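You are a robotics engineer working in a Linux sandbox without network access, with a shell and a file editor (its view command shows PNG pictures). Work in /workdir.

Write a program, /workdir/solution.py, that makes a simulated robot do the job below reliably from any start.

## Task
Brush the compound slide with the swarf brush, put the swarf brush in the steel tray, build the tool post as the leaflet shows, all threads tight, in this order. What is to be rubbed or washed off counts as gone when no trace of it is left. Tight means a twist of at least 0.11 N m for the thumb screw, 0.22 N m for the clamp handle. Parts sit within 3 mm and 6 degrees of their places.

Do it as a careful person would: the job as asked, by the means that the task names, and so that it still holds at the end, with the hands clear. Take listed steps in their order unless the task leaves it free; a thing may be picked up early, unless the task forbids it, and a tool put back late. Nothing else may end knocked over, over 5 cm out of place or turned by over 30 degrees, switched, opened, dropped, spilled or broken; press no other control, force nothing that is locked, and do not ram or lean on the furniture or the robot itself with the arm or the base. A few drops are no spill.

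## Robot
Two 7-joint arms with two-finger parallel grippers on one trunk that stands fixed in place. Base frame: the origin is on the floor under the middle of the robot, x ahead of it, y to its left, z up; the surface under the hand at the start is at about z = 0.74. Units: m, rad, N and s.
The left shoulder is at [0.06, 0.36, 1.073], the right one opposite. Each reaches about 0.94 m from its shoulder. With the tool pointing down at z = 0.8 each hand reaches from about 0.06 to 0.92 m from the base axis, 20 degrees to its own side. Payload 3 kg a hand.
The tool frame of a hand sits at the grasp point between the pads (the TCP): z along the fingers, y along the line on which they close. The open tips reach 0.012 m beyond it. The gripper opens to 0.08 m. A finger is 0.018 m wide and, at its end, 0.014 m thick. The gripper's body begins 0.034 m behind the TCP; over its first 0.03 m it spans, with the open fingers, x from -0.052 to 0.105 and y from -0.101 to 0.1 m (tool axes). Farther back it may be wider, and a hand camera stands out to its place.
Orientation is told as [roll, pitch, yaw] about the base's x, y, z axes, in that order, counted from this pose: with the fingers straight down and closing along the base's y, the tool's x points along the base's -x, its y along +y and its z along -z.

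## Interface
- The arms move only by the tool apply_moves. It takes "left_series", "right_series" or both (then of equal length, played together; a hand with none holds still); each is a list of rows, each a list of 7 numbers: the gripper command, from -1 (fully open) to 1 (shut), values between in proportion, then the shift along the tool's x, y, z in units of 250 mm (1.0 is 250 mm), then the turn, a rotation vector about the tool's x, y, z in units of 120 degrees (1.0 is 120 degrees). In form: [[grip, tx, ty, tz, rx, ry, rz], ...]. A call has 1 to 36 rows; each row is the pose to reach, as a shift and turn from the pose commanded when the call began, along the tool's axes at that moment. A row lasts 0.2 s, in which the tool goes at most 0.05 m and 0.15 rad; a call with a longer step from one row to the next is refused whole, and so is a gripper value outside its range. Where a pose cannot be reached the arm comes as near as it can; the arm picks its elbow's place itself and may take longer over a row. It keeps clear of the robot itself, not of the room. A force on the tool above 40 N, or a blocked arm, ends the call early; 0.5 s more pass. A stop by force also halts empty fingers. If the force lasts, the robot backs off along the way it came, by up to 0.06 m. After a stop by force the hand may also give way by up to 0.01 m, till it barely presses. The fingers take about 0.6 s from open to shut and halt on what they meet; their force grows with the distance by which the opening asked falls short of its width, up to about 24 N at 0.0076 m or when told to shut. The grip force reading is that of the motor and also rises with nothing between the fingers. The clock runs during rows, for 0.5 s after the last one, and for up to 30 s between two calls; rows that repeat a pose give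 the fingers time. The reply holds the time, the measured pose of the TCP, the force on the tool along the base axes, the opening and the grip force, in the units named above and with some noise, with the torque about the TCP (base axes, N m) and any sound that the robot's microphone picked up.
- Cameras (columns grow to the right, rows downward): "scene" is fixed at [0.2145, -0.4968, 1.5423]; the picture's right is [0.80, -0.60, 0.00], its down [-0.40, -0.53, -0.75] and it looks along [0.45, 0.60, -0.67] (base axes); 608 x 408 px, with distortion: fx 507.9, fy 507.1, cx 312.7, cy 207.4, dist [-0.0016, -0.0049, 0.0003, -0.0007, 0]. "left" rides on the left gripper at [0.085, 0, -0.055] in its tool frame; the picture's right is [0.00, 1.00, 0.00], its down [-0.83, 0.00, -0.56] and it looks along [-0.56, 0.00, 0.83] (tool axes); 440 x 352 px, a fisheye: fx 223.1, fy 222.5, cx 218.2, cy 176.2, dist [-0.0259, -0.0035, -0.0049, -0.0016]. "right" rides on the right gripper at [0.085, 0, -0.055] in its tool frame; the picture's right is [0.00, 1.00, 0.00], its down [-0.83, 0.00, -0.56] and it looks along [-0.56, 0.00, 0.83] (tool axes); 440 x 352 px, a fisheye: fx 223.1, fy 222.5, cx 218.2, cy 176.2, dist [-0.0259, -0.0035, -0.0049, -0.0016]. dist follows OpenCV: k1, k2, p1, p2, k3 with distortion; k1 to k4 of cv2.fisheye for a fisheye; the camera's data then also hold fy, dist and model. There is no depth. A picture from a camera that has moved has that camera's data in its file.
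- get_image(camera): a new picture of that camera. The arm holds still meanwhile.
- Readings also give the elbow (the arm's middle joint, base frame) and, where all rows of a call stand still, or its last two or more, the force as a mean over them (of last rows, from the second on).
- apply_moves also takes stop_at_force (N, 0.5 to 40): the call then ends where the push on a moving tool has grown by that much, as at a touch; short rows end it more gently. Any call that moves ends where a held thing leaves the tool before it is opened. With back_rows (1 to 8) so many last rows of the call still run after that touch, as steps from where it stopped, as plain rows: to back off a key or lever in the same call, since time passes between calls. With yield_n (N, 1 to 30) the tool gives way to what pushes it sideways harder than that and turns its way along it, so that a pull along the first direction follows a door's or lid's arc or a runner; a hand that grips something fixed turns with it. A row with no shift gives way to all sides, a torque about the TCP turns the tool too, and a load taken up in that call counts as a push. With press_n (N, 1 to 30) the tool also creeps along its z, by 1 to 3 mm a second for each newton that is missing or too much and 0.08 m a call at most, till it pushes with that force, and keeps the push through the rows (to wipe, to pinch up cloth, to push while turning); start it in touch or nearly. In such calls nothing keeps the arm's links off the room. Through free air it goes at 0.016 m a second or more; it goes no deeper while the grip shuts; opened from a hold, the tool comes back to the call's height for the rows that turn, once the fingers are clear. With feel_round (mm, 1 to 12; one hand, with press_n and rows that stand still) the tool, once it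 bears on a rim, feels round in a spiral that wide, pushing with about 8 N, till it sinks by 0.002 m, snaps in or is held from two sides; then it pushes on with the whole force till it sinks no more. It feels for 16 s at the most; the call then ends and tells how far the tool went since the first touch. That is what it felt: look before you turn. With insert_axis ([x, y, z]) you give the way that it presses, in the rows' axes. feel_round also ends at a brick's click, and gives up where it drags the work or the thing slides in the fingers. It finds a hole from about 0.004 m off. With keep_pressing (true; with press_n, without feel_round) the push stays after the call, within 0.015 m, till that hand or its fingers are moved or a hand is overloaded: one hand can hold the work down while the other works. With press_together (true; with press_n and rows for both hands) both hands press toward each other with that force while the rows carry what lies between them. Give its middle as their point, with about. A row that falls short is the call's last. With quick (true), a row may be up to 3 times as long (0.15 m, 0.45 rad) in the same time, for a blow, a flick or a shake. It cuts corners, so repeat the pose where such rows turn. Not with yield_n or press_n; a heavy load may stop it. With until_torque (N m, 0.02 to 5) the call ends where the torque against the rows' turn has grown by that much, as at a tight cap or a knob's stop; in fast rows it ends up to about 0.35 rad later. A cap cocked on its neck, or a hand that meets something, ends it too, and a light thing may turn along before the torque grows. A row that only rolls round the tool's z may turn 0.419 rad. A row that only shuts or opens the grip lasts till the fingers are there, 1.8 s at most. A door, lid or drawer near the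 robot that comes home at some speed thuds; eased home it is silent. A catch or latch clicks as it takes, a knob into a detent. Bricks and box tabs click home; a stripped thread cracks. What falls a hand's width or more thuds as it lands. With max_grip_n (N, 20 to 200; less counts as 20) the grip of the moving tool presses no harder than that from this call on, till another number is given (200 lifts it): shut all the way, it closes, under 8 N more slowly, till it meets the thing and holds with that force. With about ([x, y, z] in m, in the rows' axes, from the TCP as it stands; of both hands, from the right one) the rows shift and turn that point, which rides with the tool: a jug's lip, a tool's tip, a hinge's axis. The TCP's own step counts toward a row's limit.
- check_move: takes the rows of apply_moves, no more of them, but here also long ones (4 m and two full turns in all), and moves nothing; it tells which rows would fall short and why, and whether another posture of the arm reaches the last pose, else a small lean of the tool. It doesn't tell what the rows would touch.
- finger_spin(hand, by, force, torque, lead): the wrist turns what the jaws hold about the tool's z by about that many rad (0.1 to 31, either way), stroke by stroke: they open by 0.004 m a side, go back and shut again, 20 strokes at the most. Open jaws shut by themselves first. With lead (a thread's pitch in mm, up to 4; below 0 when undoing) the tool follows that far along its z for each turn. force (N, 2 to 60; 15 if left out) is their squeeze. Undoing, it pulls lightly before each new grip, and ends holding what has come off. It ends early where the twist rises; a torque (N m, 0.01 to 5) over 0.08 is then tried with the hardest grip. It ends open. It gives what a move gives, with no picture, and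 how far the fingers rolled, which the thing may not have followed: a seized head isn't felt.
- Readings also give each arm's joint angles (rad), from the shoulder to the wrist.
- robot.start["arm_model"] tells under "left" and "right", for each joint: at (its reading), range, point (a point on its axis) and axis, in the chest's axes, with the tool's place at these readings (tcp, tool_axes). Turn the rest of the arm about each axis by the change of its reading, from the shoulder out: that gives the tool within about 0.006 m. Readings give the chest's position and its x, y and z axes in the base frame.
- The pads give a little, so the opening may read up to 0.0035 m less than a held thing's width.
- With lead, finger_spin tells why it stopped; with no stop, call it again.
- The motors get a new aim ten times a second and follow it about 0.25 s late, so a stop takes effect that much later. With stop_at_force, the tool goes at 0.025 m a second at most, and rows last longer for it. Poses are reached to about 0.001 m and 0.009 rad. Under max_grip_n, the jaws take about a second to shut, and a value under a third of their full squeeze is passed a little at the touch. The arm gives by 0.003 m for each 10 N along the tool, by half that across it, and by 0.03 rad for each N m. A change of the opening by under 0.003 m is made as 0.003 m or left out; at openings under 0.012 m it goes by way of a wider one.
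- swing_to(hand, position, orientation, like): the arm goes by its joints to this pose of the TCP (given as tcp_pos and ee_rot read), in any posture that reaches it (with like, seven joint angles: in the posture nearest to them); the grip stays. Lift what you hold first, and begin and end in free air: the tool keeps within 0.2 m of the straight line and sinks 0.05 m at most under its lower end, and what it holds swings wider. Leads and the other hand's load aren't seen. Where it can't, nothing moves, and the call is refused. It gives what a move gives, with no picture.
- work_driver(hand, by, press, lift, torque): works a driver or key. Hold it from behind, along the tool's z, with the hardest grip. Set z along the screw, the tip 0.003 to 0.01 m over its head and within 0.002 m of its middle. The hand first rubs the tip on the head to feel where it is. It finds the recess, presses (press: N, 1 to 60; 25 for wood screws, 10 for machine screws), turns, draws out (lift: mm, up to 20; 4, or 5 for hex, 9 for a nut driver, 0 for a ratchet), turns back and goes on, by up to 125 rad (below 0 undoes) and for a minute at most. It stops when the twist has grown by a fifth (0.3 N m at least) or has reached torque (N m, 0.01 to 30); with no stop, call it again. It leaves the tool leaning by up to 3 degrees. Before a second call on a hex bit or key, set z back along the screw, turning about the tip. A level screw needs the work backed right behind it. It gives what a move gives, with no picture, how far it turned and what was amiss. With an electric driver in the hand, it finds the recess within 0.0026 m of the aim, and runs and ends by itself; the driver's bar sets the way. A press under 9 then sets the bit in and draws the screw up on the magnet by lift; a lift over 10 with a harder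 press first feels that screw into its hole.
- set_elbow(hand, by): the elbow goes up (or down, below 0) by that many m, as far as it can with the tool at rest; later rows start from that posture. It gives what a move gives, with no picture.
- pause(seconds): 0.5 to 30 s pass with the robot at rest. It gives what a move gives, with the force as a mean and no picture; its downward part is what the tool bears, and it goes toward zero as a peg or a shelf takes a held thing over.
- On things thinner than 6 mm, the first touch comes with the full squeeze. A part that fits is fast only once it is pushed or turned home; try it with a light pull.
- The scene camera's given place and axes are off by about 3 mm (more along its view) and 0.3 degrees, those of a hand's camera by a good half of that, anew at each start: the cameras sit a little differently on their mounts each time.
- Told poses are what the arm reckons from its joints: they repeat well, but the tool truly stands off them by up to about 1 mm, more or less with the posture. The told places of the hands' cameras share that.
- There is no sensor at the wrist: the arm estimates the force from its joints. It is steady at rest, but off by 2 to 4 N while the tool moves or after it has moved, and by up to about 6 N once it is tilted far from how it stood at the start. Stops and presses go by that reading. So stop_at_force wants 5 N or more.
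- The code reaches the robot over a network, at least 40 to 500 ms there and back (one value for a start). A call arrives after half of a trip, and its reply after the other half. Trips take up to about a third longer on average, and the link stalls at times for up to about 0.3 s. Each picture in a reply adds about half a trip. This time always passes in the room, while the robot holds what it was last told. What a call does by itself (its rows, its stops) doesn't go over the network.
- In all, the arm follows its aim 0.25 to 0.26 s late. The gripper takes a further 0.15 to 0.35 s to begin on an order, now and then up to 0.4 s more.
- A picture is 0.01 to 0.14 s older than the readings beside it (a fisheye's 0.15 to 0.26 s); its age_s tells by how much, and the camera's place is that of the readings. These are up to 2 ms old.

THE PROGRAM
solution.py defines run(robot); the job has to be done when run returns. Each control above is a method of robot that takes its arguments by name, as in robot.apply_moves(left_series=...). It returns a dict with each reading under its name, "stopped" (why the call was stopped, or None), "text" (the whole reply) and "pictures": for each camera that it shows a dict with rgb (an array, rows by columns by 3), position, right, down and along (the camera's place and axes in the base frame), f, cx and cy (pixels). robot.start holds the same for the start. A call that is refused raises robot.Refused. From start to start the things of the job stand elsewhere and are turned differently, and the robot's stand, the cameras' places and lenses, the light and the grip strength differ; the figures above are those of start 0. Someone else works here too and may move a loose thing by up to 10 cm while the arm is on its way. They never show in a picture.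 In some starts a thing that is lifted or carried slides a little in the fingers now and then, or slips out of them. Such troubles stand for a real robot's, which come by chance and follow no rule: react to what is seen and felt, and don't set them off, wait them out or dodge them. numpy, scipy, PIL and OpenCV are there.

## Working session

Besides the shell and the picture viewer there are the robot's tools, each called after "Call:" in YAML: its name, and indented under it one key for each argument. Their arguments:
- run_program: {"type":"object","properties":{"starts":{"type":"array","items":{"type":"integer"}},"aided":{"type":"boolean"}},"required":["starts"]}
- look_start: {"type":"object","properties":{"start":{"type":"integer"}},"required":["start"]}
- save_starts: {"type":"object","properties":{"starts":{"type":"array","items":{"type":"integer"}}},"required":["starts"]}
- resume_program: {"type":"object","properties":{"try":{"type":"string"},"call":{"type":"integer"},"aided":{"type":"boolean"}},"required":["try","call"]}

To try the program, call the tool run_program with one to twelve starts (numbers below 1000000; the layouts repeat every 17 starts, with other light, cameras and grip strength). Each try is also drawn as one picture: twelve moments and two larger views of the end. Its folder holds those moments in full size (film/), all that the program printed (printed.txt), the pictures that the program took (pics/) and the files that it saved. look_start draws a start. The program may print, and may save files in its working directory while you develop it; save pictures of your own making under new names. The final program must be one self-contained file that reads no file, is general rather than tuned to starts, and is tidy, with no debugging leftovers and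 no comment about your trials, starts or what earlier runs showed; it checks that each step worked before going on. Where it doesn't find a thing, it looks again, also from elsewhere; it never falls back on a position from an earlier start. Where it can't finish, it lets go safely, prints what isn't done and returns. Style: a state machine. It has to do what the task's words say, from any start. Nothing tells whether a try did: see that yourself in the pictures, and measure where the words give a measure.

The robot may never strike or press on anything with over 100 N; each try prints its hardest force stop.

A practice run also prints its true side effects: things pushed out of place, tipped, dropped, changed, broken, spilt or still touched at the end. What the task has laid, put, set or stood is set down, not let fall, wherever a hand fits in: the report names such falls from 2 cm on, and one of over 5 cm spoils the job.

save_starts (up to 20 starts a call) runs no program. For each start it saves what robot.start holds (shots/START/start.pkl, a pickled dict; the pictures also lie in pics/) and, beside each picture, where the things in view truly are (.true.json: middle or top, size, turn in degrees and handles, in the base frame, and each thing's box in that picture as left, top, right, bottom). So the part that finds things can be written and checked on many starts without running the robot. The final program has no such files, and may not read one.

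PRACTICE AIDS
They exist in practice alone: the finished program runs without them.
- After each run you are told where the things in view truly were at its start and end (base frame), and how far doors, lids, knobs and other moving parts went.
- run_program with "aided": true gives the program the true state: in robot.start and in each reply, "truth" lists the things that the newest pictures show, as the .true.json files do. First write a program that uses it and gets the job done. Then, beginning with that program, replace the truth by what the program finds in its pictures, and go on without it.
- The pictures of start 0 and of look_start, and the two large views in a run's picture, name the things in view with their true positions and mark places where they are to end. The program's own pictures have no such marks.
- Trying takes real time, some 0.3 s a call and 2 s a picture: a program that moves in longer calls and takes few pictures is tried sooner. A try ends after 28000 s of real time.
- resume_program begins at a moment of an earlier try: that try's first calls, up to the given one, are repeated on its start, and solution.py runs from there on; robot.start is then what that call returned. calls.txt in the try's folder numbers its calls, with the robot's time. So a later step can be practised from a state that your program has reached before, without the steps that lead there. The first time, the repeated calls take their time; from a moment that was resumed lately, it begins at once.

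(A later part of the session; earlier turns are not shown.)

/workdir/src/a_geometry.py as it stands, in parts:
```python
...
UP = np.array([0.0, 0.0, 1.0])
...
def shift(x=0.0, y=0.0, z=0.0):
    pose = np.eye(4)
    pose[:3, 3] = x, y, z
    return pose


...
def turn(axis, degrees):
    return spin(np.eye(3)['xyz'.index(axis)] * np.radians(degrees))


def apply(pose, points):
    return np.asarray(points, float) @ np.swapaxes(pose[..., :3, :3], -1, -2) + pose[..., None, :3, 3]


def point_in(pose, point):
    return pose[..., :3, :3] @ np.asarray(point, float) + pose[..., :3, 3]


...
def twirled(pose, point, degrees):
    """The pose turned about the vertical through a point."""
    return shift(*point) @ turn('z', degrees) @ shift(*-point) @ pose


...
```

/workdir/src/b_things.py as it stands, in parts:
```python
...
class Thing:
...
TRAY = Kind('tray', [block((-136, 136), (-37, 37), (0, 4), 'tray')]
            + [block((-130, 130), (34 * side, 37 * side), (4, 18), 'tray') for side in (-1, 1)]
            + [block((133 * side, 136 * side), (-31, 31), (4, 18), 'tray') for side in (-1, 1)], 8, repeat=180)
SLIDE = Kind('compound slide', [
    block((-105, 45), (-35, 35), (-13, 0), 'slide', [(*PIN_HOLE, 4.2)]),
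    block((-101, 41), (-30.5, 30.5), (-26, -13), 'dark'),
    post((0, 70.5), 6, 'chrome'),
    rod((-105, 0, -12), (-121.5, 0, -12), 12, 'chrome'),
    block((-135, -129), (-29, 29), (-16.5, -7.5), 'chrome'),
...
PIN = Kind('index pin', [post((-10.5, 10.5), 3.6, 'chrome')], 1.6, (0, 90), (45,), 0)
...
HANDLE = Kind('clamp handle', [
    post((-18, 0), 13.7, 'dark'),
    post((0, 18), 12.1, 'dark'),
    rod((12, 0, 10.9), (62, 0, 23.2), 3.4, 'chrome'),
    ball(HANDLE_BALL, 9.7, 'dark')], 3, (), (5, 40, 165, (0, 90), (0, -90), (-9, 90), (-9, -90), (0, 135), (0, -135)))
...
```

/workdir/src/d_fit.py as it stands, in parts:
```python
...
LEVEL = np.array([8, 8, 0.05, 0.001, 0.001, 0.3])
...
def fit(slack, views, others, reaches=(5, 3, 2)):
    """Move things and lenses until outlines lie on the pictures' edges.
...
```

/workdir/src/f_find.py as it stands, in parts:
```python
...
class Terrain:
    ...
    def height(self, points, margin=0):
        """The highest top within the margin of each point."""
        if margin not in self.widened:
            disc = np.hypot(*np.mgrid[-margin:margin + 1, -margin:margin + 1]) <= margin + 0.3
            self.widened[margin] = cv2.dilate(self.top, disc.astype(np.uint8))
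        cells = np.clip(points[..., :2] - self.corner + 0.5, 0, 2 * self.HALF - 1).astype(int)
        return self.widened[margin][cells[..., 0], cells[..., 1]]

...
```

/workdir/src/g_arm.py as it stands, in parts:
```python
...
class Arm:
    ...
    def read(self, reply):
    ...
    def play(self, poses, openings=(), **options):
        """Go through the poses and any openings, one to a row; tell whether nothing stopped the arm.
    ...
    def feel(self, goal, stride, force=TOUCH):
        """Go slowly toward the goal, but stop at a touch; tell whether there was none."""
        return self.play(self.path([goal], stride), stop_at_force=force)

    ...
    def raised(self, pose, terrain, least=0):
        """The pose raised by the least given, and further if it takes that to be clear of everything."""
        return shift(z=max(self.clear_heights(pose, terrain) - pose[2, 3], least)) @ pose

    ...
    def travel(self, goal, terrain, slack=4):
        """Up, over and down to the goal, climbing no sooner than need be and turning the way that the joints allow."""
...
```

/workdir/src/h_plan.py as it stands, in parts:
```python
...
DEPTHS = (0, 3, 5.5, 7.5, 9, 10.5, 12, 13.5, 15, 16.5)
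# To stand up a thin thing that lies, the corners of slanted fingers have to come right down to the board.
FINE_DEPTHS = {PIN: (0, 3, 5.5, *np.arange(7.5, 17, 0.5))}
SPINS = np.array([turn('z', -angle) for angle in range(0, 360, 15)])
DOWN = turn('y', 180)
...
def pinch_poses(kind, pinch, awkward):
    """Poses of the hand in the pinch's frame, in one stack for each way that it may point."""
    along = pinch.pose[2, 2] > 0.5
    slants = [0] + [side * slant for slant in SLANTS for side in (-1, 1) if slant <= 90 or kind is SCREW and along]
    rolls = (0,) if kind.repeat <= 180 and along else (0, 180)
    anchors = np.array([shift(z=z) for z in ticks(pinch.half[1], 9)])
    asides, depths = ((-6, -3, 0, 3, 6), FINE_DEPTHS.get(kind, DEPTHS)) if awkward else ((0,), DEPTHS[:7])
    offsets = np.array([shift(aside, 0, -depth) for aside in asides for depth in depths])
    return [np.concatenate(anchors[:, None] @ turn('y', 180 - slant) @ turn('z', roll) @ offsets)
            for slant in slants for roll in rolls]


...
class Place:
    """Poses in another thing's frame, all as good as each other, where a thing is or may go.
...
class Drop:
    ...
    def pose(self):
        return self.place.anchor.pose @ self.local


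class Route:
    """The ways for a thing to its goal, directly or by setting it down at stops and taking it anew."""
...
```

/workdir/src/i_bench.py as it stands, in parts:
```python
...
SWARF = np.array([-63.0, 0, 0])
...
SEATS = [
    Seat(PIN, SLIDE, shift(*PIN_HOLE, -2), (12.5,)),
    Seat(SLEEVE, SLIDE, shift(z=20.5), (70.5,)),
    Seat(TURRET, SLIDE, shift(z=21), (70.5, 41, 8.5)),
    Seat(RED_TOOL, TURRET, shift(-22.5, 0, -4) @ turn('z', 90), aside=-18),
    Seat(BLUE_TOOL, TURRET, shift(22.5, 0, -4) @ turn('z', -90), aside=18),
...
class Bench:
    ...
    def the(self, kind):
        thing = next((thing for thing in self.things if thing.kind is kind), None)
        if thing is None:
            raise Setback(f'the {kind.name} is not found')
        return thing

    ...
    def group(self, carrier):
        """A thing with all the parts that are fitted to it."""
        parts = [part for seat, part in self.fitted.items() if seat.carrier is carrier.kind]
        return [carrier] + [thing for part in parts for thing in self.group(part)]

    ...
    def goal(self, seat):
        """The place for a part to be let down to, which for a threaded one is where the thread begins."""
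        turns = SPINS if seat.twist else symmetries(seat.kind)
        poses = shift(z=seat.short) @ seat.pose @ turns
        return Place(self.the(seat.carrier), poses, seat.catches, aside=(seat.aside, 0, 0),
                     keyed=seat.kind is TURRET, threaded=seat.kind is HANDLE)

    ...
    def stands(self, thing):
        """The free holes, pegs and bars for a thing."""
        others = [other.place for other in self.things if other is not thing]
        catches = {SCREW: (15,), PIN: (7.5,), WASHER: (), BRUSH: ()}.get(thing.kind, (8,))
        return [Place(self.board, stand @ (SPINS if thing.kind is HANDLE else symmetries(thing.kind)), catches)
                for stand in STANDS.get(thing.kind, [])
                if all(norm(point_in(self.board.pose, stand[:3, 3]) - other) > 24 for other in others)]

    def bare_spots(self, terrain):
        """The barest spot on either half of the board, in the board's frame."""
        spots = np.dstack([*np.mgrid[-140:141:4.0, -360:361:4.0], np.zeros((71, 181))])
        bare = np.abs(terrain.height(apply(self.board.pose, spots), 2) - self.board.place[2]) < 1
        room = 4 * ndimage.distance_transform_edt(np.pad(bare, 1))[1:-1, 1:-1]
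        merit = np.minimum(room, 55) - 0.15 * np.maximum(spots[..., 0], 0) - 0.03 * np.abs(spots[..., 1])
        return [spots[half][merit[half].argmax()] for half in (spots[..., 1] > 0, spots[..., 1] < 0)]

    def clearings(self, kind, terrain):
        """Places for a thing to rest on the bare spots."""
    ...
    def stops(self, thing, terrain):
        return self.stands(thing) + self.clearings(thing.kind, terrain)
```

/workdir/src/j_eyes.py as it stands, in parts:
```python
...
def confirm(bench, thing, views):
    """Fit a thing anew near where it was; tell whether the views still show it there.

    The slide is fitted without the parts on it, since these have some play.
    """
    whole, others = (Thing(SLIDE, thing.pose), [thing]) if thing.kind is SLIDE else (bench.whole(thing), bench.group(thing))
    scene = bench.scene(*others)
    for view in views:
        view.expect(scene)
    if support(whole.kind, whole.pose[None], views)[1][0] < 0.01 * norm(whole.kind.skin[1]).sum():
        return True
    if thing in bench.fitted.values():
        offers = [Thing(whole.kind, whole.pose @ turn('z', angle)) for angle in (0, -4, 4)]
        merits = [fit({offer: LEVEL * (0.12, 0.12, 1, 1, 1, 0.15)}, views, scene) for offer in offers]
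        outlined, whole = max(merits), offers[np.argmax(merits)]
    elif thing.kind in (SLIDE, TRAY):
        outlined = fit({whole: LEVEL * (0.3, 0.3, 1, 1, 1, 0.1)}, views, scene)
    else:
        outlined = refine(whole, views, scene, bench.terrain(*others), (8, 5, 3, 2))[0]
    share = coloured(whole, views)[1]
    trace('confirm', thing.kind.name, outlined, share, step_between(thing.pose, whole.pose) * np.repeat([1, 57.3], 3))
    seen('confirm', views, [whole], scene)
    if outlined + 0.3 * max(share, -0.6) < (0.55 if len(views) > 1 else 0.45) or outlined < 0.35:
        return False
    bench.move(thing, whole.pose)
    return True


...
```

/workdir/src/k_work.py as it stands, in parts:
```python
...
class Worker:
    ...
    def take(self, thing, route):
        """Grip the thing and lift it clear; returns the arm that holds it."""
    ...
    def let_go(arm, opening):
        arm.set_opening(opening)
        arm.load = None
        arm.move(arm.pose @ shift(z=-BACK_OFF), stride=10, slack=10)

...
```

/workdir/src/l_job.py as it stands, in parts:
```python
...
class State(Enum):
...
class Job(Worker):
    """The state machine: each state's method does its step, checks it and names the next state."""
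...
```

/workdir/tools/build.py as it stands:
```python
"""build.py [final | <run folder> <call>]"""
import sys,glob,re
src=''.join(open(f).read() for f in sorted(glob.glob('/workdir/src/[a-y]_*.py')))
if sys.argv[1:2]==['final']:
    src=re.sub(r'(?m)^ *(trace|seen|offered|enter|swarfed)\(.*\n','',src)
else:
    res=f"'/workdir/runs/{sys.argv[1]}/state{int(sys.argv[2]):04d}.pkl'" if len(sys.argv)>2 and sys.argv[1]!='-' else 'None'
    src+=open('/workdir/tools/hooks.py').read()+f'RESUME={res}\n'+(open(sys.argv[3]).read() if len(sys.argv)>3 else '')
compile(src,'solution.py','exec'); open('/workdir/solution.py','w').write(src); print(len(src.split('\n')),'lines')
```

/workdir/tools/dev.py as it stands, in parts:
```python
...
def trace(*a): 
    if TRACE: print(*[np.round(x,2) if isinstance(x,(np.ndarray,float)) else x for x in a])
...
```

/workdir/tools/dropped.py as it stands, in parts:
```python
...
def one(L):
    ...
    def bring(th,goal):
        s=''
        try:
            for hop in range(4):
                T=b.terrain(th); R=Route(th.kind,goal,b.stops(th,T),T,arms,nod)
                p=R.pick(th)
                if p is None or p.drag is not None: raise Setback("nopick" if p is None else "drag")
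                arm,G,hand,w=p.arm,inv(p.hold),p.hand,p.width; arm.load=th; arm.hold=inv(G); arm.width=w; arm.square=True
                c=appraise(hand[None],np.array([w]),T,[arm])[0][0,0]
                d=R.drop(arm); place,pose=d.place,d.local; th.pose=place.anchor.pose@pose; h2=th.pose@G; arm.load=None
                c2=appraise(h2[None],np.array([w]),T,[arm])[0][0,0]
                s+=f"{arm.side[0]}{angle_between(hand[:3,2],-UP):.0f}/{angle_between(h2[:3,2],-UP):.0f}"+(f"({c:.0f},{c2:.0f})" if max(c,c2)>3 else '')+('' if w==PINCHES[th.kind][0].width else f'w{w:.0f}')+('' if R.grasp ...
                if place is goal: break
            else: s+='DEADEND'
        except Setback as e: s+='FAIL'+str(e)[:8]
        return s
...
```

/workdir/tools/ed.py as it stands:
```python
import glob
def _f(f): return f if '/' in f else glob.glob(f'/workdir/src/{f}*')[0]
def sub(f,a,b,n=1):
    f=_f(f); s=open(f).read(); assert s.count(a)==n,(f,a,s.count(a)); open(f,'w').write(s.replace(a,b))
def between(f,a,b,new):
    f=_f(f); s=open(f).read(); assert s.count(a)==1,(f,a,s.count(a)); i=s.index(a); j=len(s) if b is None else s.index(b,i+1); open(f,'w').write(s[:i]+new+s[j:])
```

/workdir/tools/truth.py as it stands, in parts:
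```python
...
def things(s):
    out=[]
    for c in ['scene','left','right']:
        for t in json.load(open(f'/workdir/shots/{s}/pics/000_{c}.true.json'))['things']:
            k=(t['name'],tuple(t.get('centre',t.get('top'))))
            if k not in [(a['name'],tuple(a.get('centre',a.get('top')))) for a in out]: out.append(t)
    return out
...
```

```bash
cd /workdir && export OMP_NUM_THREADS=1 OPENBLAS_NUM_THREADS=1 && cat > /tmp/ed17d.py <<'EOF'
exec(open('/workdir/tools/ed.py').read())
sub('h', "FINE_DEPTHS.get(kind, DEPTHS)", "DEPTHS")
sub('h', """# To stand up a thin thing that lies, the corners of slanted fingers have to come right down to the board.
FINE_DEPTHS = {PIN: (0, 3, 5.5, *np.arange(7.5, 17, 0.5))}
""", "")
sub('i', """        return self.stands(thing) + self.clearings(thing.kind, terrain)
""", """        \"\"\"Where a thing may be set down on its way. To stand the short pin up, the hand needs the slide's height.\"\"\"
        deck = [Place(self.the(SLIDE), shift(*SWARF + 10.5 * UP) @ SPINS, bare=True)] if thing.kind is PIN else []
        return self.stands(thing) + self.clearings(thing.kind, terrain) + deck
""")
EOF
python3 /tmp/ed17d.py; sed -i "s/'>S>' if place.catches else '>F>'/'>S>' if place.catches else '>F>' if place.anchor is b.board else '>DECK>'/" tools/dropped.py; time python3 tools/dropped.py 6,0,2,3,1,4,5,7,9,13 pin; cat src/d*; ls -la runs/056*/views.pkl runs/055*/views.pkl
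```

```text
L0 28s pin0:l0/0 pin90:r38/52AWK>DECK>l0/0
L6 48s pin0:l12/12 pin90:l0/0AWK>F>l30/60AWK>DECK>l12/12
L2 27s pin0:l0/0 pin90:r30/60AWK>DECK>l0/0
L3 26s pin0:r12/12 pin90:r30/60AWK>DECK>r12/12
L1 43s pin0:l12/12 pin90:r0/0AWK>F>l30/60AWK>DECK>l0/0
L4 27s pin0:l0/0 pin90:r38/52AWK>DECK>l0/0
L5 27s pin0:r0/0>S>l0/0 pin90:r30/60AWK>DECK>l0/0
L7 29s pin0:l20/20(2,3) pin90:r30/60AWK>DECK>l5/5
L9 30s pin0:r20/20(0,3) pin90:r38/52AWK>F>r20/20(0,3)
L13 30s pin0:r0/0>S>l0/0 pin90:r30/60(3,2)AWK>DECK>l0/0


# ---------------------------------------------------------------- fitting models to pictures

@dataclass
class Edges:
    """Points of a thing's outline in one view, with the picture's edges found across each."""
    points: np.ndarray
    slopes: np.ndarray
    offsets: np.ndarray
    strengths: np.ndarray

    def match(self, moved, width):
        """For an outline moved by so many pixels: where the edges near it lie, and how sure that is."""
        weights = self.strengths * np.exp(-0.5 * ((self.offsets - moved[:, None]) / width) ** 2)
        total = weights.sum(1) + 1e-9
        return (weights * self.offsets).sum(1) / total, total / (total + 0.5)


def find_edges(view, thing, things, reach):
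    points, tangents, first, second = thing.outline(view.eye).transpose(1, 0, 2)
    facing = np.array([dot(normal, view.eye - points) > 0 for normal in (first, second)])
    outward = unit(first + second)
    keep = facing.any(0)
    keep[keep] = view.shows((points + 0.4 * outward)[keep], things)
    points, tangents, outward = points[keep], tangents[keep], outward[keep]
    gradients = view.gradients(points)
    along = np.einsum('ni,nij->nj', tangents, gradients)
    across = unit(along[:, ::-1] * (1, -1))
    across *= np.where(np.einsum('ni,nij,nj->n', outward, gradients, across) < 0, -1, 1)[:, None]
    steps = np.arange(-reach - 1.0, reach + 1.1, 0.5)
    lines = view.project(points)[:, None] + steps[:, None] * across[:, None]
    profile = sum(sample(view.rgb, lines + side * unit(along)[:, None]) for side in (-0.8, 0.8))
    level = profile.mean((1, 2))[:, None] + 100
    rise = norm(profile[:, 2:] - profile[:, :-2]) / level
    before, peak, after = rise[:, :-2], rise[:, 1:-1], rise[:, 2:]
    offsets = steps[2:-2] + 0.25 * np.clip((after - before) / np.maximum(2 * peak - before - after, 1e-6), -1, 1)
    strengths = (peak > before) * (peak >= after) * peak ** 2 / (peak ** 2 + 0.08 ** 2)
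    strengths *= np.minimum(norm(along) / 0.5, 1)[:, None]
    return Edges(points, np.einsum('nij,nj->ni', gradients, across), offsets, strengths)


FREE = np.array([8, 8, 8, 0.3, 0.3, 0.3])
LEVEL = np.array([8, 8, 0.05, 0.001, 0.001, 0.3])
MOUNT = np.array([1.5, 1.5, 1.5, 0.005, 0.005, 0.005])


def pivoting(thing, pivot, spreads):
    """The slack of a thing that shifts along and turns about the axes of the pivot by about so much."""
    axes = pivot[:3, :3]
    steps = np.block([[axes, np.cross(axes.T, thing.place - pivot[:3, 3]).T], [0 * axes, axes]]) * spreads
    return steps @ steps.T


def fit(slack, views, others, reaches=(5, 3, 2)):
    """Move things and lenses until outlines lie on the pictures' edges.

    slack gives for each how far it is likely off: three shifts and three turns, or a 6 x 6 covariance.
    Returns the share of the outlines that has found an edge.
    """
    movers = list(slack)
    slots = {mover: slice(6 * i, 6 * i + 6) for i, mover in enumerate(movers)}
    anchors = {mover: mover.pose if isinstance(mover, Thing) else np.eye(4) for mover in movers}
    things = [mover for mover in movers if isinstance(mover, Thing)]
    scene = things + [thing for thing in others if thing not in slack]
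    stiffness = np.zeros((6 * len(movers),) * 2)
    for mover, spread in slack.items():
        stiffness[slots[mover], slots[mover]] = inv(np.diag(spread ** 2) if spread.ndim == 1 else spread)
    for reach in reaches:
        found, blocks = [], []
        for view, thing in itertools.product(views, things):
            edges = find_edges(view, thing, scene, reach)
            rows = np.zeros((len(edges.points), len(stiffness)))
            rows[:, slots[thing]] = np.c_[edges.slopes, np.cross(edges.points - thing.place, edges.slopes)]
            if view.lens in slack:
                axes, turning = view.told[:3, :3], np.cross(edges.points - view.eye, edges.slopes)
                rows[:, slots[view.lens]] = -np.c_[edges.slopes @ axes, turning @ axes]
            found.append(edges)
            blocks.append(rows)
        edges = Edges(*(np.concatenate([getattr(e, name) for e in found]) for name in Edges.__annotations__))
        rows, step = np.concatenate(blocks), np.zeros(len(stiffness))
        if not len(rows):
            return 0.0
        strayed = np.concatenate([step_between(anchors[mover], mover.pose) for mover in movers])
        for width in np.geomspace(0.6 * reach, max(0.2 * reach, 0.6), 10):
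            targets, sureness = edges.match(rows @ step, width)
            weighted = rows.T * sureness / 4
            step = np.linalg.solve(weighted @ rows + stiffness, weighted @ targets - stiffness @ strayed)
        for mover in movers:
            mover.pose = nudged(mover.pose, step[slots[mover]])
    return 1.5 * edges.match(rows @ step, 0.7)[1].mean()
real	2m40.747s
user	5m6.738s
sys	0m5.458s
ls: cannot access 'runs/056*/views.pkl': No such file or directory
ls: cannot access 'runs/055*/views.pkl': No such file or directory
```

```bash
cd /workdir && cat > /tmp/ed17e.py <<'EOF'
exec(open('/workdir/tools/ed.py').read())
sub('j', """    elif thing.kind in (SLIDE, TRAY):
        outlined = fit({whole: LEVEL * (0.3, 0.3, 1, 1, 1, 0.1)}, views, scene)
""", """    elif thing.kind in (SLIDE, TRAY):
        angles = np.array([0, 4, 8] if any(part.kind is HANDLE for part in bench.group(thing)) else [0])
        offers = [Thing(whole.kind, twirled(whole.pose, point_in(whole.pose, (-45, 0, 0)), -angle)) for angle in angles]
        merits = [fit({offer: LEVEL * (0.3, 0.3, 1, 1, 1, 0.1)}, views, scene) for offer in offers]
        outlined, whole = max(merits), offers[np.argmax(merits - 0.1 * np.sign(angles))]
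""")
sub('j', "    The slide is fitted without the parts on it, since these have some play.\n",
 "    The slide is fitted without the parts on it, since these have some play. A pull on the handle may have turned it.\n")
EOF
python3 /tmp/ed17e.py
cat > tools/x_pin.py <<'EOF'
"""pin only; it is first laid down flat on the board where it stands upright"""
_all_steps = all_steps
def all_steps():
    return [s for s in _all_steps() if s.seat is SEATS[0]]
Job.leaning = lambda self: []
_fit = Job.fit
def _fit2(self):
    pin = self.bench.the(PIN)
    if not _D.get('toppled') and abs(pin.pose[2, 2]) > 0.5:
        _D['toppled'] = True
        terrain = self.bench.terrain(pin)
        arm = self.take(pin, Route(PIN, self.bench.goal(SEATS[0]), self.bench.stops(pin, terrain), terrain, self.arms, self.doubt))
        spot = apply(self.bench.board.pose, self.bench.bare_spots(terrain))[int(arm.side == 'right')]
        hand = shift(*spot + 34 * UP) @ turn('y', -45) @ turn('z', 180) @ DOWN
        arm.travel(arm.raised(hand, terrain), terrain, 20); arm.feel(hand, 3)
        self.let_go(arm, 30); trace('TOPPLED'); self.bench.things.remove(pin)
        return State.SURVEY
    return _fit(self)
Job.fit = _fit2
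EOF
python3 tools/build.py - 0 tools/x_pin.py
```

```text
2725 lines
```

Call:
run_program:
  starts: [19,23,24,37]
  aided: true

```text
start 19: the program ran to its end; ended at 286 s after 109 calls; force stops 0; side effects: none; picture: runs/057_start19/film.png
truly, at the start (base frame, m): swarf brush middle [0.66, 0.25, 0.768], turned -90.0 degrees; compound slide middle [0.77, 0.024, 0.803], turned -90.0 degrees; post tray top [0.745, 0.387, 0.759], turned -90.0 degrees; index pin middle [0.594, 0.004, 0.744], turned 93.0 degrees; centre sleeve middle [0.686, -0.04, 0.776], turned 49.0 degrees; tool turret middle [0.738, 0.215, 0.776], turned -154.0 degrees; blue turning tool middle [0.783, 0.297, 0.768], turned -90.0 degrees; red turning tool middle [0.782, -0.135, 0.768], turned 90.0 degrees; thrust washer middle [0.66, -0.193, 0.764], turned -90.0 degrees; spacing collar middle [0.611, -0.209, 0.762], turned 166.0 degrees; thumb screw middle [0.599, -0.158, 0.756], turned -152.0 degrees; thumb screw middle [0.711, -0.301, 0.756], turned -65.0 degrees; thumb screw middle [0.632, -0.249, 0.762], turned -136.0 degrees; thumb screw middle [0.721, -0.189, 0.762], turned 3.0 degrees; clamp handle middle [0.8, -0.21, 0.781], turned 0.0 degrees; green brush bristles middle [0.66, 0.149, 0.769], turned to 0.6 degrees (shut 0.0, open 50.0)
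truly, at the end (base frame, m): swarf brush middle [0.66, 0.25, 0.768], turned -90.0 degrees; compound slide middle [0.77, 0.024, 0.803], turned -90.0 degrees; post tray top [0.745, 0.387, 0.759], turned -90.0 degrees; index pin middle [0.789, 0.065, 0.779], turned -57.0 degrees; centre sleeve middle [0.686, -0.04, 0.776], turned 49.0 degrees; tool turret middle [0.738, 0.215, 0.776], turned -154.0 degrees; blue turning tool middle [0.783, 0.297, 0.768], turned -90.0 degrees; red turning tool middle [0.782, -0.135, 0.768], turned 90.0 degrees; thrust washer middle [0.66, -0.193, 0.764], turned -90.0 degrees; spacing collar middle [0.611, -0.209, 0.762], turned 166.0 degrees; thumb screw middle [0.599, -0.158, 0.756], turned -150.0 degrees; thumb screw middle [0.711, -0.301, 0.756], turned -62.0 degrees; thumb screw middle [0.632, -0.249, 0.762], turned -136.0 degrees; thumb screw middle [0.721, -0.189, 0.762], turned 3.0 degrees; clamp handle middle [0.8, -0.21, 0.781], turned 0.0 degrees; steel tray middle [0.745, 0.387, 0.764], turned -90.0 degrees
truly, parts that move: green brush bristles turns from 0 (shut) to 50 (open) degrees: 0.6 at the start, 0.6 to 0.6 on the way, 0.6 at the end
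The job is done.

start 23: the program ran to its end; ended at 241 s after 104 calls; force stops 0; side effects: none; picture: runs/057_start23/film.png
truly, at the start (base frame, m): swarf brush middle [0.66, 0.3, 0.768], turned -90.0 degrees; compound slide middle [0.785, 0.097, 0.803], turned -145.0 degrees; post tray top [0.745, 0.437, 0.759], turned -90.0 degrees; index pin middle [0.881, -0.05, 0.765], turned -95.0 degrees; centre sleeve middle [0.634, -0.258, 0.761], turned 60.0 degrees; tool turret middle [0.849, 0.268, 0.776], turned 169.0 degrees; blue turning tool middle [0.783, 0.347, 0.768], turned -90.0 degrees; red turning tool middle [0.782, -0.085, 0.768], turned 90.0 degrees; thrust washer middle [0.66, -0.143, 0.764], turned -90.0 degrees; spacing collar middle [0.587, 0.054, 0.752], turned 90.0 degrees; thumb screw middle [0.558, 0.098, 0.747], turned 10.0 degrees; thumb screw middle [0.699, -0.075, 0.762], turned 40.0 degrees; thumb screw middle [0.694, -0.191, 0.762], turned -157.0 degrees; thumb screw middle [0.594, 0.272, 0.755], turned 179.0 degrees; clamp handle middle [0.8, -0.16, 0.781], turned 0.0 degrees; green brush bristles middle [0.66, 0.199, 0.769], turned to 0.6 degrees (shut 0.0, open 50.0)
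truly, at the end (base frame, m): swarf brush middle [0.66, 0.3, 0.768], turned -90.0 degrees; compound slide middle [0.785, 0.097, 0.803], turned -145.0 degrees; post tray top [0.745, 0.437, 0.759], turned -90.0 degrees; index pin middle [0.83, 0.106, 0.779], turned -51.0 degrees; centre sleeve middle [0.634, -0.258, 0.761], turned 60.0 degrees; tool turret middle [0.849, 0.268, 0.776], turned 169.0 degrees; blue turning tool middle [0.783, 0.347, 0.768], turned -90.0 degrees; red turning tool middle [0.782, -0.085, 0.768], turned 90.0 degrees; thrust washer middle [0.66, -0.143, 0.764], turned -90.0 degrees; spacing collar middle [0.587, 0.054, 0.752], turned 90.0 degrees; thumb screw middle [0.558, 0.098, 0.747], turned 10.0 degrees; thumb screw middle [0.704, -0.08, 0.762], turned -34.0 degrees; thumb screw middle [0.691, -0.185, 0.762], turned 129.0 degrees; thumb screw middle [0.594, 0.272, 0.755], turned 180.0 degrees; clamp handle middle [0.8, -0.16, 0.78], turned 0.0 degrees; steel tray middle [0.745, 0.437, 0.764], turned -90.0 degrees
truly, parts that move: green brush bristles turns from 0 (shut) to 50 (open) degrees: 0.6 at the start, 0.6 to 0.6 on the way, 0.6 at the end
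The job is done.

start 24: the program ran to its end; ended at 412 s after 163 calls; force stops 0; side effects: none; picture: runs/057_start24/film.png
truly, at the start (base frame, m): swarf brush middle [0.66, 0.301, 0.768], turned -90.0 degrees; compound slide middle [0.77, 0.074, 0.803], turned -90.0 degrees; post tray top [0.745, 0.437, 0.759], turned -90.0 degrees; index pin middle [0.849, 0.16, 0.765], turned 104.0 degrees; centre sleeve middle [0.757, -0.262, 0.761], turned 4.0 degrees; tool turret middle [0.822, 0.267, 0.776], turned 87.0 degrees; blue turning tool middle [0.783, 0.347, 0.768], turned -90.0 degrees; red turning tool middle [0.782, -0.085, 0.768], turned 90.0 degrees; thrust washer middle [0.66, -0.143, 0.764], turned -90.0 degrees; spacing collar middle [0.621, -0.228, 0.762], turned 20.0 degrees; thumb screw middle [0.843, 0.029, 0.762], turned -50.0 degrees; thumb screw middle [0.597, 0.314, 0.755], turned 164.0 degrees; thumb screw middle [0.576, 0.091, 0.747], turned 152.0 degrees; thumb screw middle [0.617, 0.007, 0.762], turned 104.0 degrees; clamp handle middle [0.815, -0.245, 0.761], turned 122.0 degrees; green brush bristles middle [0.66, 0.199, 0.769], turned to 0.6 degrees (shut 0.0, open 50.0)
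truly, at the end (base frame, m): swarf brush middle [0.66, 0.301, 0.768], turned -90.0 degrees; compound slide middle [0.77, 0.074, 0.803], turned -90.0 degrees; post tray top [0.745, 0.437, 0.759], turned -90.0 degrees; index pin middle [0.789, 0.116, 0.779], turned 127.0 degrees; centre sleeve middle [0.757, -0.262, 0.761], turned 4.0 degrees; tool turret middle [0.822, 0.267, 0.776], turned 87.0 degrees; blue turning tool middle [0.783, 0.347, 0.768], turned -90.0 degrees; red turning tool middle [0.782, -0.085, 0.768], turned 90.0 degrees; thrust washer middle [0.66, -0.143, 0.764], turned -90.0 degrees; spacing collar middle [0.621, -0.228, 0.762], turned 20.0 degrees; thumb screw middle [0.843, 0.029, 0.762], turned -50.0 degrees; thumb screw middle [0.597, 0.314, 0.755], turned 162.0 degrees; thumb screw middle [0.576, 0.091, 0.747], turned 152.0 degrees; thumb screw middle [0.617, 0.007, 0.762], turned 104.0 degrees; clamp handle middle [0.815, -0.245, 0.761], turned 123.0 degrees; steel tray middle [0.745, 0.437, 0.764], turned -90.0 degrees
truly, parts that move: green brush bristles turns from 0 (shut) to 50 (open) degrees: 0.6 at the start, 0.6 to 0.6 on the way, 0.6 at the end
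The job is done.

start 37: the program ran to its end; ended at 404 s after 153 calls; force stops 0; side effects: none; picture: runs/057_start37/film.png
truly, at the start (base frame, m): swarf brush middle [0.66, 0.15, 0.768], turned -90.0 degrees; compound slide middle [0.77, -0.076, 0.803], turned -90.0 degrees; post tray top [0.745, 0.287, 0.759], turned -90.0 degrees; index pin middle [0.622, -0.191, 0.765], turned -44.0 degrees; centre sleeve middle [0.756, -0.368, 0.776], turned -51.0 degrees; tool turret middle [0.736, 0.08, 0.776], turned -175.0 degrees; blue turning tool middle [0.783, 0.197, 0.768], turned -90.0 degrees; red turning tool middle [0.782, -0.235, 0.768], turned 90.0 degrees; thrust washer middle [0.66, -0.293, 0.764], turned -90.0 degrees; spacing collar middle [0.856, -0.084, 0.762], turned -163.0 degrees; thumb screw middle [0.876, -0.22, 0.762], turned -24.0 degrees; thumb screw middle [0.864, -0.142, 0.762], turned -77.0 degrees; thumb screw middle [0.663, 0.011, 0.762], turned -49.0 degrees; thumb screw middle [0.624, -0.047, 0.762], turned -21.0 degrees; clamp handle middle [0.8, -0.31, 0.781], turned 0.0 degrees; steel tray middle [0.745, 0.287, 0.764], turned -90.0 degrees
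truly, at the end (base frame, m): swarf brush middle [0.66, 0.15, 0.768], turned -90.0 degrees; compound slide middle [0.77, -0.076, 0.803], turned -90.0 degrees; post tray top [0.745, 0.287, 0.759], turned -90.0 degrees; centre sleeve middle [0.756, -0.368, 0.776], turned -51.0 degrees; tool turret middle [0.736, 0.08, 0.776], turned -175.0 degrees; blue turning tool middle [0.783, 0.197, 0.768], turned -90.0 degrees; red turning tool middle [0.782, -0.235, 0.768], turned 90.0 degrees; thrust washer middle [0.66, -0.293, 0.764], turned -90.0 degrees; spacing collar middle [0.856, -0.084, 0.762], turned -163.0 degrees; thumb screw middle [0.864, -0.142, 0.762], turned -77.0 degrees; thumb screw middle [0.663, 0.011, 0.762], turned -49.0 degrees; thumb screw middle [0.624, -0.047, 0.762], turned -21.0 degrees; clamp handle middle [0.8, -0.31, 0.78], turned 0.0 degrees
truly, parts that move: green brush bristles turns from 0 (shut) to 50 (open) degrees: 0.6 at the start, 0.6 to 0.6 on the way, 0.6 at the end
The job is done.
```

```bash
cd /workdir && export OMP_NUM_THREADS=1 OPENBLAS_NUM_THREADS=1 && python3 tools/build.py final && python3 tools/lint.py; wc solution.py; cp solution.py /tmp/final_058.py; ls src; wc -c src/*
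```

```text
2599 lines
undefined names set()
unknown attrs {'apply_moves', 'get_image', 'uniform', 'Refused', 'swing_to'}
unused {'survey', '__str__', 'run_down', 'finish', 'inspect', 'clamp', 'recover', '_', 'stow', 'tighten', 'secure', 'orient', 'screw_in'}
long lines []
  2598  16051 130257 solution.py
a_geometry.py
b_things.py
c_camera.py
d_fit.py
e_hand.py
f_find.py
g_arm.py
h_plan.py
i_bench.py
j_eyes.py
k_work.py
l_job.py
  9831 src/a_geometry.py
  6930 src/b_things.py
  7975 src/c_camera.py
  4765 src/d_fit.py
  1979 src/e_hand.py
 15220 src/f_find.py
 13282 src/g_arm.py
 17395 src/h_plan.py
  6898 src/i_bench.py
 11049 src/j_eyes.py
 22274 src/k_work.py
 15974 src/l_job.py
133572 total
```

```bash
cd /workdir && cat src/l*
```

```text
# ---------------------------------------------------------------- the job

class State(Enum):
    ORIENT = 'find the board'
    SURVEY = 'find the things'
    SECURE = 'stand the leaning screws in their rack'
    BRUSH = 'brush the compound slide'
    STOW = 'put the swarf brush in the tray'
    FIT = 'fit'
    ALIGN = 'align'
    SCREW_IN = 'screw in'
    TIGHTEN = 'tighten'
    RUN_DOWN = 'screw down'
    CLAMP = 'pull tight'
    INSPECT = 'inspect the tool post'
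    RECOVER = 'empty the hands'
    FINISH = 'take the hands away'
    DONE = 'end'


@dataclass(eq=False)
class Step:
    state: State
    seat: Seat = None
    done: bool = False
    rounds: int = 0

    def __str__(self):
        return f'{self.state.value} the {self.seat.kind.name}' if self.seat else self.state.value


def all_steps():
    """The job in the leaflet's order. Screwing shakes what is loose, so parts are aligned as they get clamped."""
    pin, sleeve, turret, red, blue, *screws, washer, collar, handle = SEATS
    steps = [(State.BRUSH,), (State.STOW,)] + [(State.FIT, seat) for seat in (pin, sleeve, turret, red, blue)]
    for screw, tool in itertools.zip_longest(screws, (blue, red)):
        align = [(State.ALIGN, tool)] if tool else []
        steps += align + [(State.FIT, screw), (State.SCREW_IN, screw)] + align
    steps += [(State.ALIGN, blue), (State.ALIGN, red)] + [(State.TIGHTEN, screw) for screw in screws]
    steps += [(State.ALIGN, turret)] + [(State.FIT, seat) for seat in (washer, collar, handle)]
    steps += [(State.RUN_DOWN, handle), (State.ALIGN, turret), (State.CLAMP, handle), (State.INSPECT,)]
    return [Step(*step) for step in steps]


class Job(Worker):
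    """The state machine: each state's method does its step, checks it and names the next state."""
    TRIES = 8

    def __init__(self, robot):
        super().__init__(robot)
        self.robot = robot
        self.steps, self.secured, self.turned = all_steps(), set(), Counter()
        self.setbacks, self.chance = Counter(), np.random.default_rng(0)
        self.surveys = 0
        self.swarf = self.vantage = self.unproven = self.counted = self.stood = None
        self.faults = []

    def run(self):
        """Go from state to state. A reckoning that comes to no result counts as a setback like any other."""
        state = State.ORIENT
        while state is not State.DONE:
            try:
                enter(self, state)
                state = getattr(self, state.name.lower())()
            except (Setback, ArithmeticError, LookupError, ValueError) as setback:
                print(f'{state.name.lower()}: {setback}')
                trace('SETBACK', setback)
                self.setbacks[self.stage()] += 1
                state = State.RECOVER if self.tries() <= self.TRIES + 1 else State.DONE
        undone = dict.fromkeys([str(step) for step in self.open_steps()] + self.faults)
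        print('Not done: ' + '; '.join(undone) if undone else 'The job is done.')

    def open_steps(self):
        fitted = self.bench.fitted if self.bench else {}
        return [step for step in self.steps if not (step.seat in fitted if step.state is State.FIT else step.done)]

    @property
    def step(self):
        return next(iter(self.open_steps()), None)

    def stage(self):
        return self.step, len(self.secured)

    def tries(self):
        return self.setbacks[self.stage()]

    def doubt(self, *shape):
        """Chance costs, so that what has failed is not tried in just the same way again."""
        return self.chance.uniform(0, min(self.tries(), 2), shape)

    def leaning(self):
        """The screws that lie against an edge, off which they may slip and roll away."""
        tilts = {screw: angle_between(screw.pose[:3, 2], UP) for screw in self.bench.spare(SCREW)}
        return [screw for screw, tilt in tilts.items()
                if screw not in self.secured and min(abs(tilt - rest) for rest in SCREW.rests) > 5]

    def due(self):
        if self.leaning() and len(self.secured) < 7:
            return State.SECURE
        return self.step.state if self.step else State.FINISH

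    def advance(self):
        self.step.done, self.unproven = True, None
        return self.due()

    def sits(self, views):
        """Whether the views show the unproven part in its seat, as far down as it has been screwed."""
        seat, part = self.unproven
        left = max(1 - self.turned[seat] / seat.turns, 0) if seat.twist else 0
        seated = shift(z=seat.short * left) @ self.bench.seat_pose(seat)
        poses = [seated]
        if part.kind is HANDLE:
            poses = [seated @ turn('z', heading(inv(seated) @ part.pose)), with_lever(seated, views)]
        allowed = 2.5 if part.kind in TOOLS else 1.3 if part.kind is TURRET else 0.95
        return misfit(self.bench, part, poses, views) < allowed

    def prove(self, arm, back=0):
        """See that the unproven part sits: from where the hand is, turned back by an angle, or else from either side too."""
        seat, part = self.unproven
        above = twirled(arm.pose, part.place, back)
        views = [self.look_from(arm, above)]
        if seat in self.bench.fitted:
            self.locate(self.bench.the(seat.carrier), views)
        if not self.sits(views):
            arm.set_opening(WIDE_OPEN)
            if not self.sits(views + [self.look_from(arm, shift(z=30) @ above @ shift(y=way)) for way in (60, -60)]):
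                raise Setback(f'the {part.kind.name} does not sit in its place')

    def orient(self):
        if self.tries():
            for arm in self.arms:
                self.park(arm)
        self.bench = find_bench([arm.view(None if self.tries() else self.robot.start['pictures'][arm.side]) for arm in self.arms])
        return State.SURVEY

    def survey(self):
        views = self.look_around((0, 45, -45)[self.surveys % 3])
        if not self.surveys:
            calibrate(self.bench, views, self.arms)
        if self.unproven:
            seat, part = self.unproven
            for carrier in dict.fromkeys((SLIDE, seat.carrier)):
                track(self.bench, self.bench.the(carrier), views)
            if self.sits(nearest_views(views, self.bench.seat_pose(seat)[:3, 3], 4)):
                self.bench.fitted[seat] = part
            elif part.kind is not HANDLE:
                self.bench.fitted.pop(seat, None)
            self.unproven = None
        find_things(self.bench, views, self.arms)
        for arm in self.arms:
            arm.offset = shift(*arm.pads)
        self.surveys += 1
        return self.due()

    def secure(self):
        screw = self.leaning()[0]
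        holes = self.bench.stands(screw)
        if holes and self.tries() < 3:
            self.leave(*self.bring(screw, holes[0], self.doubt))
        self.secured.add(screw)
        return self.due()

    def brush(self):
        """Sweep ever deeper until two looks in a row find no swarf, or only the slide's own pattern stays."""
        brush, slide = self.bench.the(BRUSH), self.bench.the(SLIDE)
        arm, drop = self.bring(brush, self.bench.sweep(self.bench.terrain(brush)), self.doubt)
        terrain = drop.route.terrain
        if self.swarf is None:
            points = apply(slide.pose, SWARF + [(x, y, 0.5) for x in ticks(40, 12) for y in ticks(34, 12)])
            self.vantage = inv(slide.pose) @ arm.vantage(points, terrain)
            self.swarf = self.look_at_swarf(arm, self.vantage, terrain)
        left = [1.0]
        for deeper in DIPS:
            drop = drop.route.drop(arm)
            if drop.place is not drop.route.goal:
                raise Setback('the swarf brush has turned in the fingers')
            self.sweep(arm, drop, deeper)
            left.append(swarf_left(self.swarf, self.look_at_swarf(arm, self.vantage, terrain)))
            if max(left[-2:]) < 0.3:
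                break
        if left[-1] > 0.6 or left[-2] - left[-1] > 0.3:
            raise Setback('some swarf does not come off')
        return self.advance()

    def stow(self):
        brush = self.bench.the(BRUSH)
        arm, drop = self.bring(brush, self.bench.tray_place(), self.doubt)
        self.leave(arm, drop)
        self.locate(brush, [self.look_from(arm, shift(z=70) @ arm.pose)])
        if not self.bench.in_tray(brush):
            raise Setback('the swarf brush does not lie in the tray')
        return self.advance()

    def fit(self):
        seat = self.step.seat
        parts = self.bench.spare(seat.kind)
        if not parts:
            raise Setback(f'no {seat.kind.name} is found')
        for step in self.steps:
            step.done &= step.seat is not seat
        part = parts[self.tries() // 2 % len(parts)]
        arm, drop = self.bring(part, self.bench.goal(seat), self.doubt)
        self.unproven, self.turned[seat], self.counted = (seat, part), 0, drop.local
        self.let_go(arm, drop.opening)
        self.prove(arm)
        self.bench.fitted[seat], self.unproven = part, None
        return self.due()

    def measure(self, seat):
        """How far a fitted part is off its seat, where 1 is just allowed."""
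        views = self.look_at_post()
        self.locate(self.bench.the(seat.carrier), views)
        return misfit(self.bench, self.bench.fitted[seat], [self.bench.seat_pose(seat)], views)

    def align(self):
        """See that a part lies well within its place; if not, ease off any screw that clamps it and slide it there."""
        step, seat = self.step, self.step.seat
        part, off = self.bench.fitted[seat], self.measure(seat)
        clamping = [other for other in self.steps
                    if other.state is State.SCREW_IN and other.done and other.seat.pose[0, 3] == seat.pose[0, 3]]
        if off < min(0.45 + 0.1 * (step.rounds + len(clamping)), 1):
            return self.advance()
        step.rounds += 1
        if np.isinf(off) or step.rounds % 8 == 0:
            self.unproven = (seat, part) if part.kind in TOOLS and not clamping else None
            raise Setback(f'the {part.kind.name} does not stay in its place')
        for other in clamping:
            other.done = False
            self.wind(other.seat, other.seat.turns - 0.35)
        if clamping:
            self.measure(seat)
        self.nudge(part, self.bench.seat_pose(seat), self.doubt)
        return self.due()

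    def wind(self, seat, turns):
        """Turn a screw in or out till it has had so many turns; returns the arm."""
        screw = self.bench.fitted[seat]
        pick, run = self.reach_screw(screw, self.doubt)
        while abs(way := np.clip(360 * (turns - self.turned[seat]), -run, run)) > 10:
            self.grip_anew(pick, screw, max(-way, 0))
            self.stroke(pick.arm, screw.place, way)
            self.turned[seat] += (way - 2) / 360
        self.turned[seat] = min(self.turned[seat], seat.turns)
        self.let_go(pick.arm, pick.opening)
        return pick.arm

    def screw_in(self):
        """Give a screw all its turns and a little more."""
        seat = self.step.seat
        screw = self.bench.fitted[seat]
        self.unproven, screw.pose = (seat, screw), shift(z=self.bench.seat_pose(seat)[2, 3] + 2 - screw.place[2]) @ screw.pose
        self.prove(self.wind(seat, seat.turns + 1 / 6))
        return self.advance()

    def tighten(self):
        """Turn a screw until a stroke is resisted at once with the twist, and then snatch it round some more."""
        seat = self.step.seat
        screw = self.bench.fitted[seat]
        pick, run = self.reach_screw(screw, self.doubt)
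        for _ in range(8):
            self.grip_anew(pick, screw)
            if self.stroke(pick.arm, screw.place, run, seat.twist) < 26:
                break
        else:
            self.faults.append(str(self.step))
        for _ in range(7):
            self.grip_anew(pick, screw, snatch=min(run, 90))
        self.let_go(pick.arm, pick.opening)
        return self.advance()

    def overturn(self, seat):
        """The angle by which a threaded part has come past its last full turn."""
        return 360 * (self.turned[seat] - seat.turns)

    def count_turn(self, seat):
        """Count the angle by which the handle has come round on the slide since the last count, and return it."""
        before, self.counted = self.counted, inv(self.bench.the(SLIDE).pose) @ self.bench.fitted[seat].pose
        angle = clockwise(before[:3, 0], self.counted[:3, 0])
        self.turned[seat] += angle / 360
        trace('turned', angle, 'past', self.overturn(seat))
        return angle

    def swing(self, seat, angle, by_lever=False):
        """Turn the handle on by its hub, and look at it; returns how far the hand went, and whether the twist stopped it.

        Where friction is not enough, the fingers slip round the hub until one of them bears on the lever.
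        """
        handle = self.bench.fitted[seat]
        self.unproven = seat, handle
        pick, run = self.reach_fitted(handle, self.doubt, True, by_lever)
        arm, gap = pick.arm, by_lever * lever_gap(inv(pick.hold))
        self.grip_anew(pick, handle)
        swung, resisted = self.stroke(arm, handle.place, min(angle + gap, run), pace=5 if by_lever else 12), bool(arm.stopped)
        handle.pose = handle.pose @ turn('z', -max(swung - resisted * gap, 0))
        if by_lever:
            arm.set_opening(pick.opening)
            self.stroke(arm, handle.place, -12)
        self.let_go(arm, pick.opening)
        self.prove(arm, 35 * by_lever)
        return swung, resisted

    def run_down(self):
        """Turn the handle until it is about to bear on the collar, or no longer follows the fingers."""
        seat, swung = self.step.seat, 0
        for _ in range(40):
            if swung - self.count_turn(seat) > 20 or self.overturn(seat) > -90:
                return self.advance()
            swung, _ = self.swing(seat, -40 - self.overturn(seat))
        raise Setback('the clamp handle does not go down its thread')

    def clamp(self):
        """Pull the handle round until it twice holds out against well over its twist, or takes the heavy slide along."""
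        seat, slide = self.step.seat, self.bench.the(SLIDE)
        if self.stood is None:
            self.stood = slide.pose
        pull, resisted, held_out = PULL, True, 0
        for _ in range(20):
            if self.count_turn(seat) < 10 and not resisted:
                pull += 10
            if held_out == 2 or abs(heading(inv(self.stood) @ slide.pose)) > 3:
                return self.advance()
            _, resisted = self.swing(seat, pull, by_lever=True)
            held_out = held_out + 1 if resisted else 0
        raise Setback('the clamp handle does not get tight')

    def inspect(self):
        """See that the later steps have left the earlier parts in their places."""
        views = self.look_at_post()
        self.locate(self.bench.the(SLIDE), views)
        for seat, part in self.bench.fitted.items():
            if TURRET in (seat.kind, seat.carrier) and misfit(self.bench, part, [self.bench.seat_pose(seat)], views) > 1:
                self.faults.append(f'keep the {part.kind.name} in its place')
        return self.advance()

    def recover(self):
        """Empty the hands and take them off the work."""
        for arm in self.out:
            arm.rest()
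            holding = arm.asked == 0 and arm.opening > 1
            if holding and arm.load and arm.load not in (self.unproven or ()):
                self.put_away(arm, self.doubt)
            elif holding:
                self.let_go(arm, arm.opening + 5)
            elif self.bench:
                self.lose_load(arm)
                arm.feel(arm.pose @ shift(z=-BACK_OFF), 5, 15)
        if self.tries() >= self.TRIES:
            return State.FINISH
        return State.SURVEY if self.bench else State.ORIENT

    def finish(self):
        for arm in self.arms:
            self.park(arm)
        return State.DONE


def run(robot):
    Job(robot).run()
```

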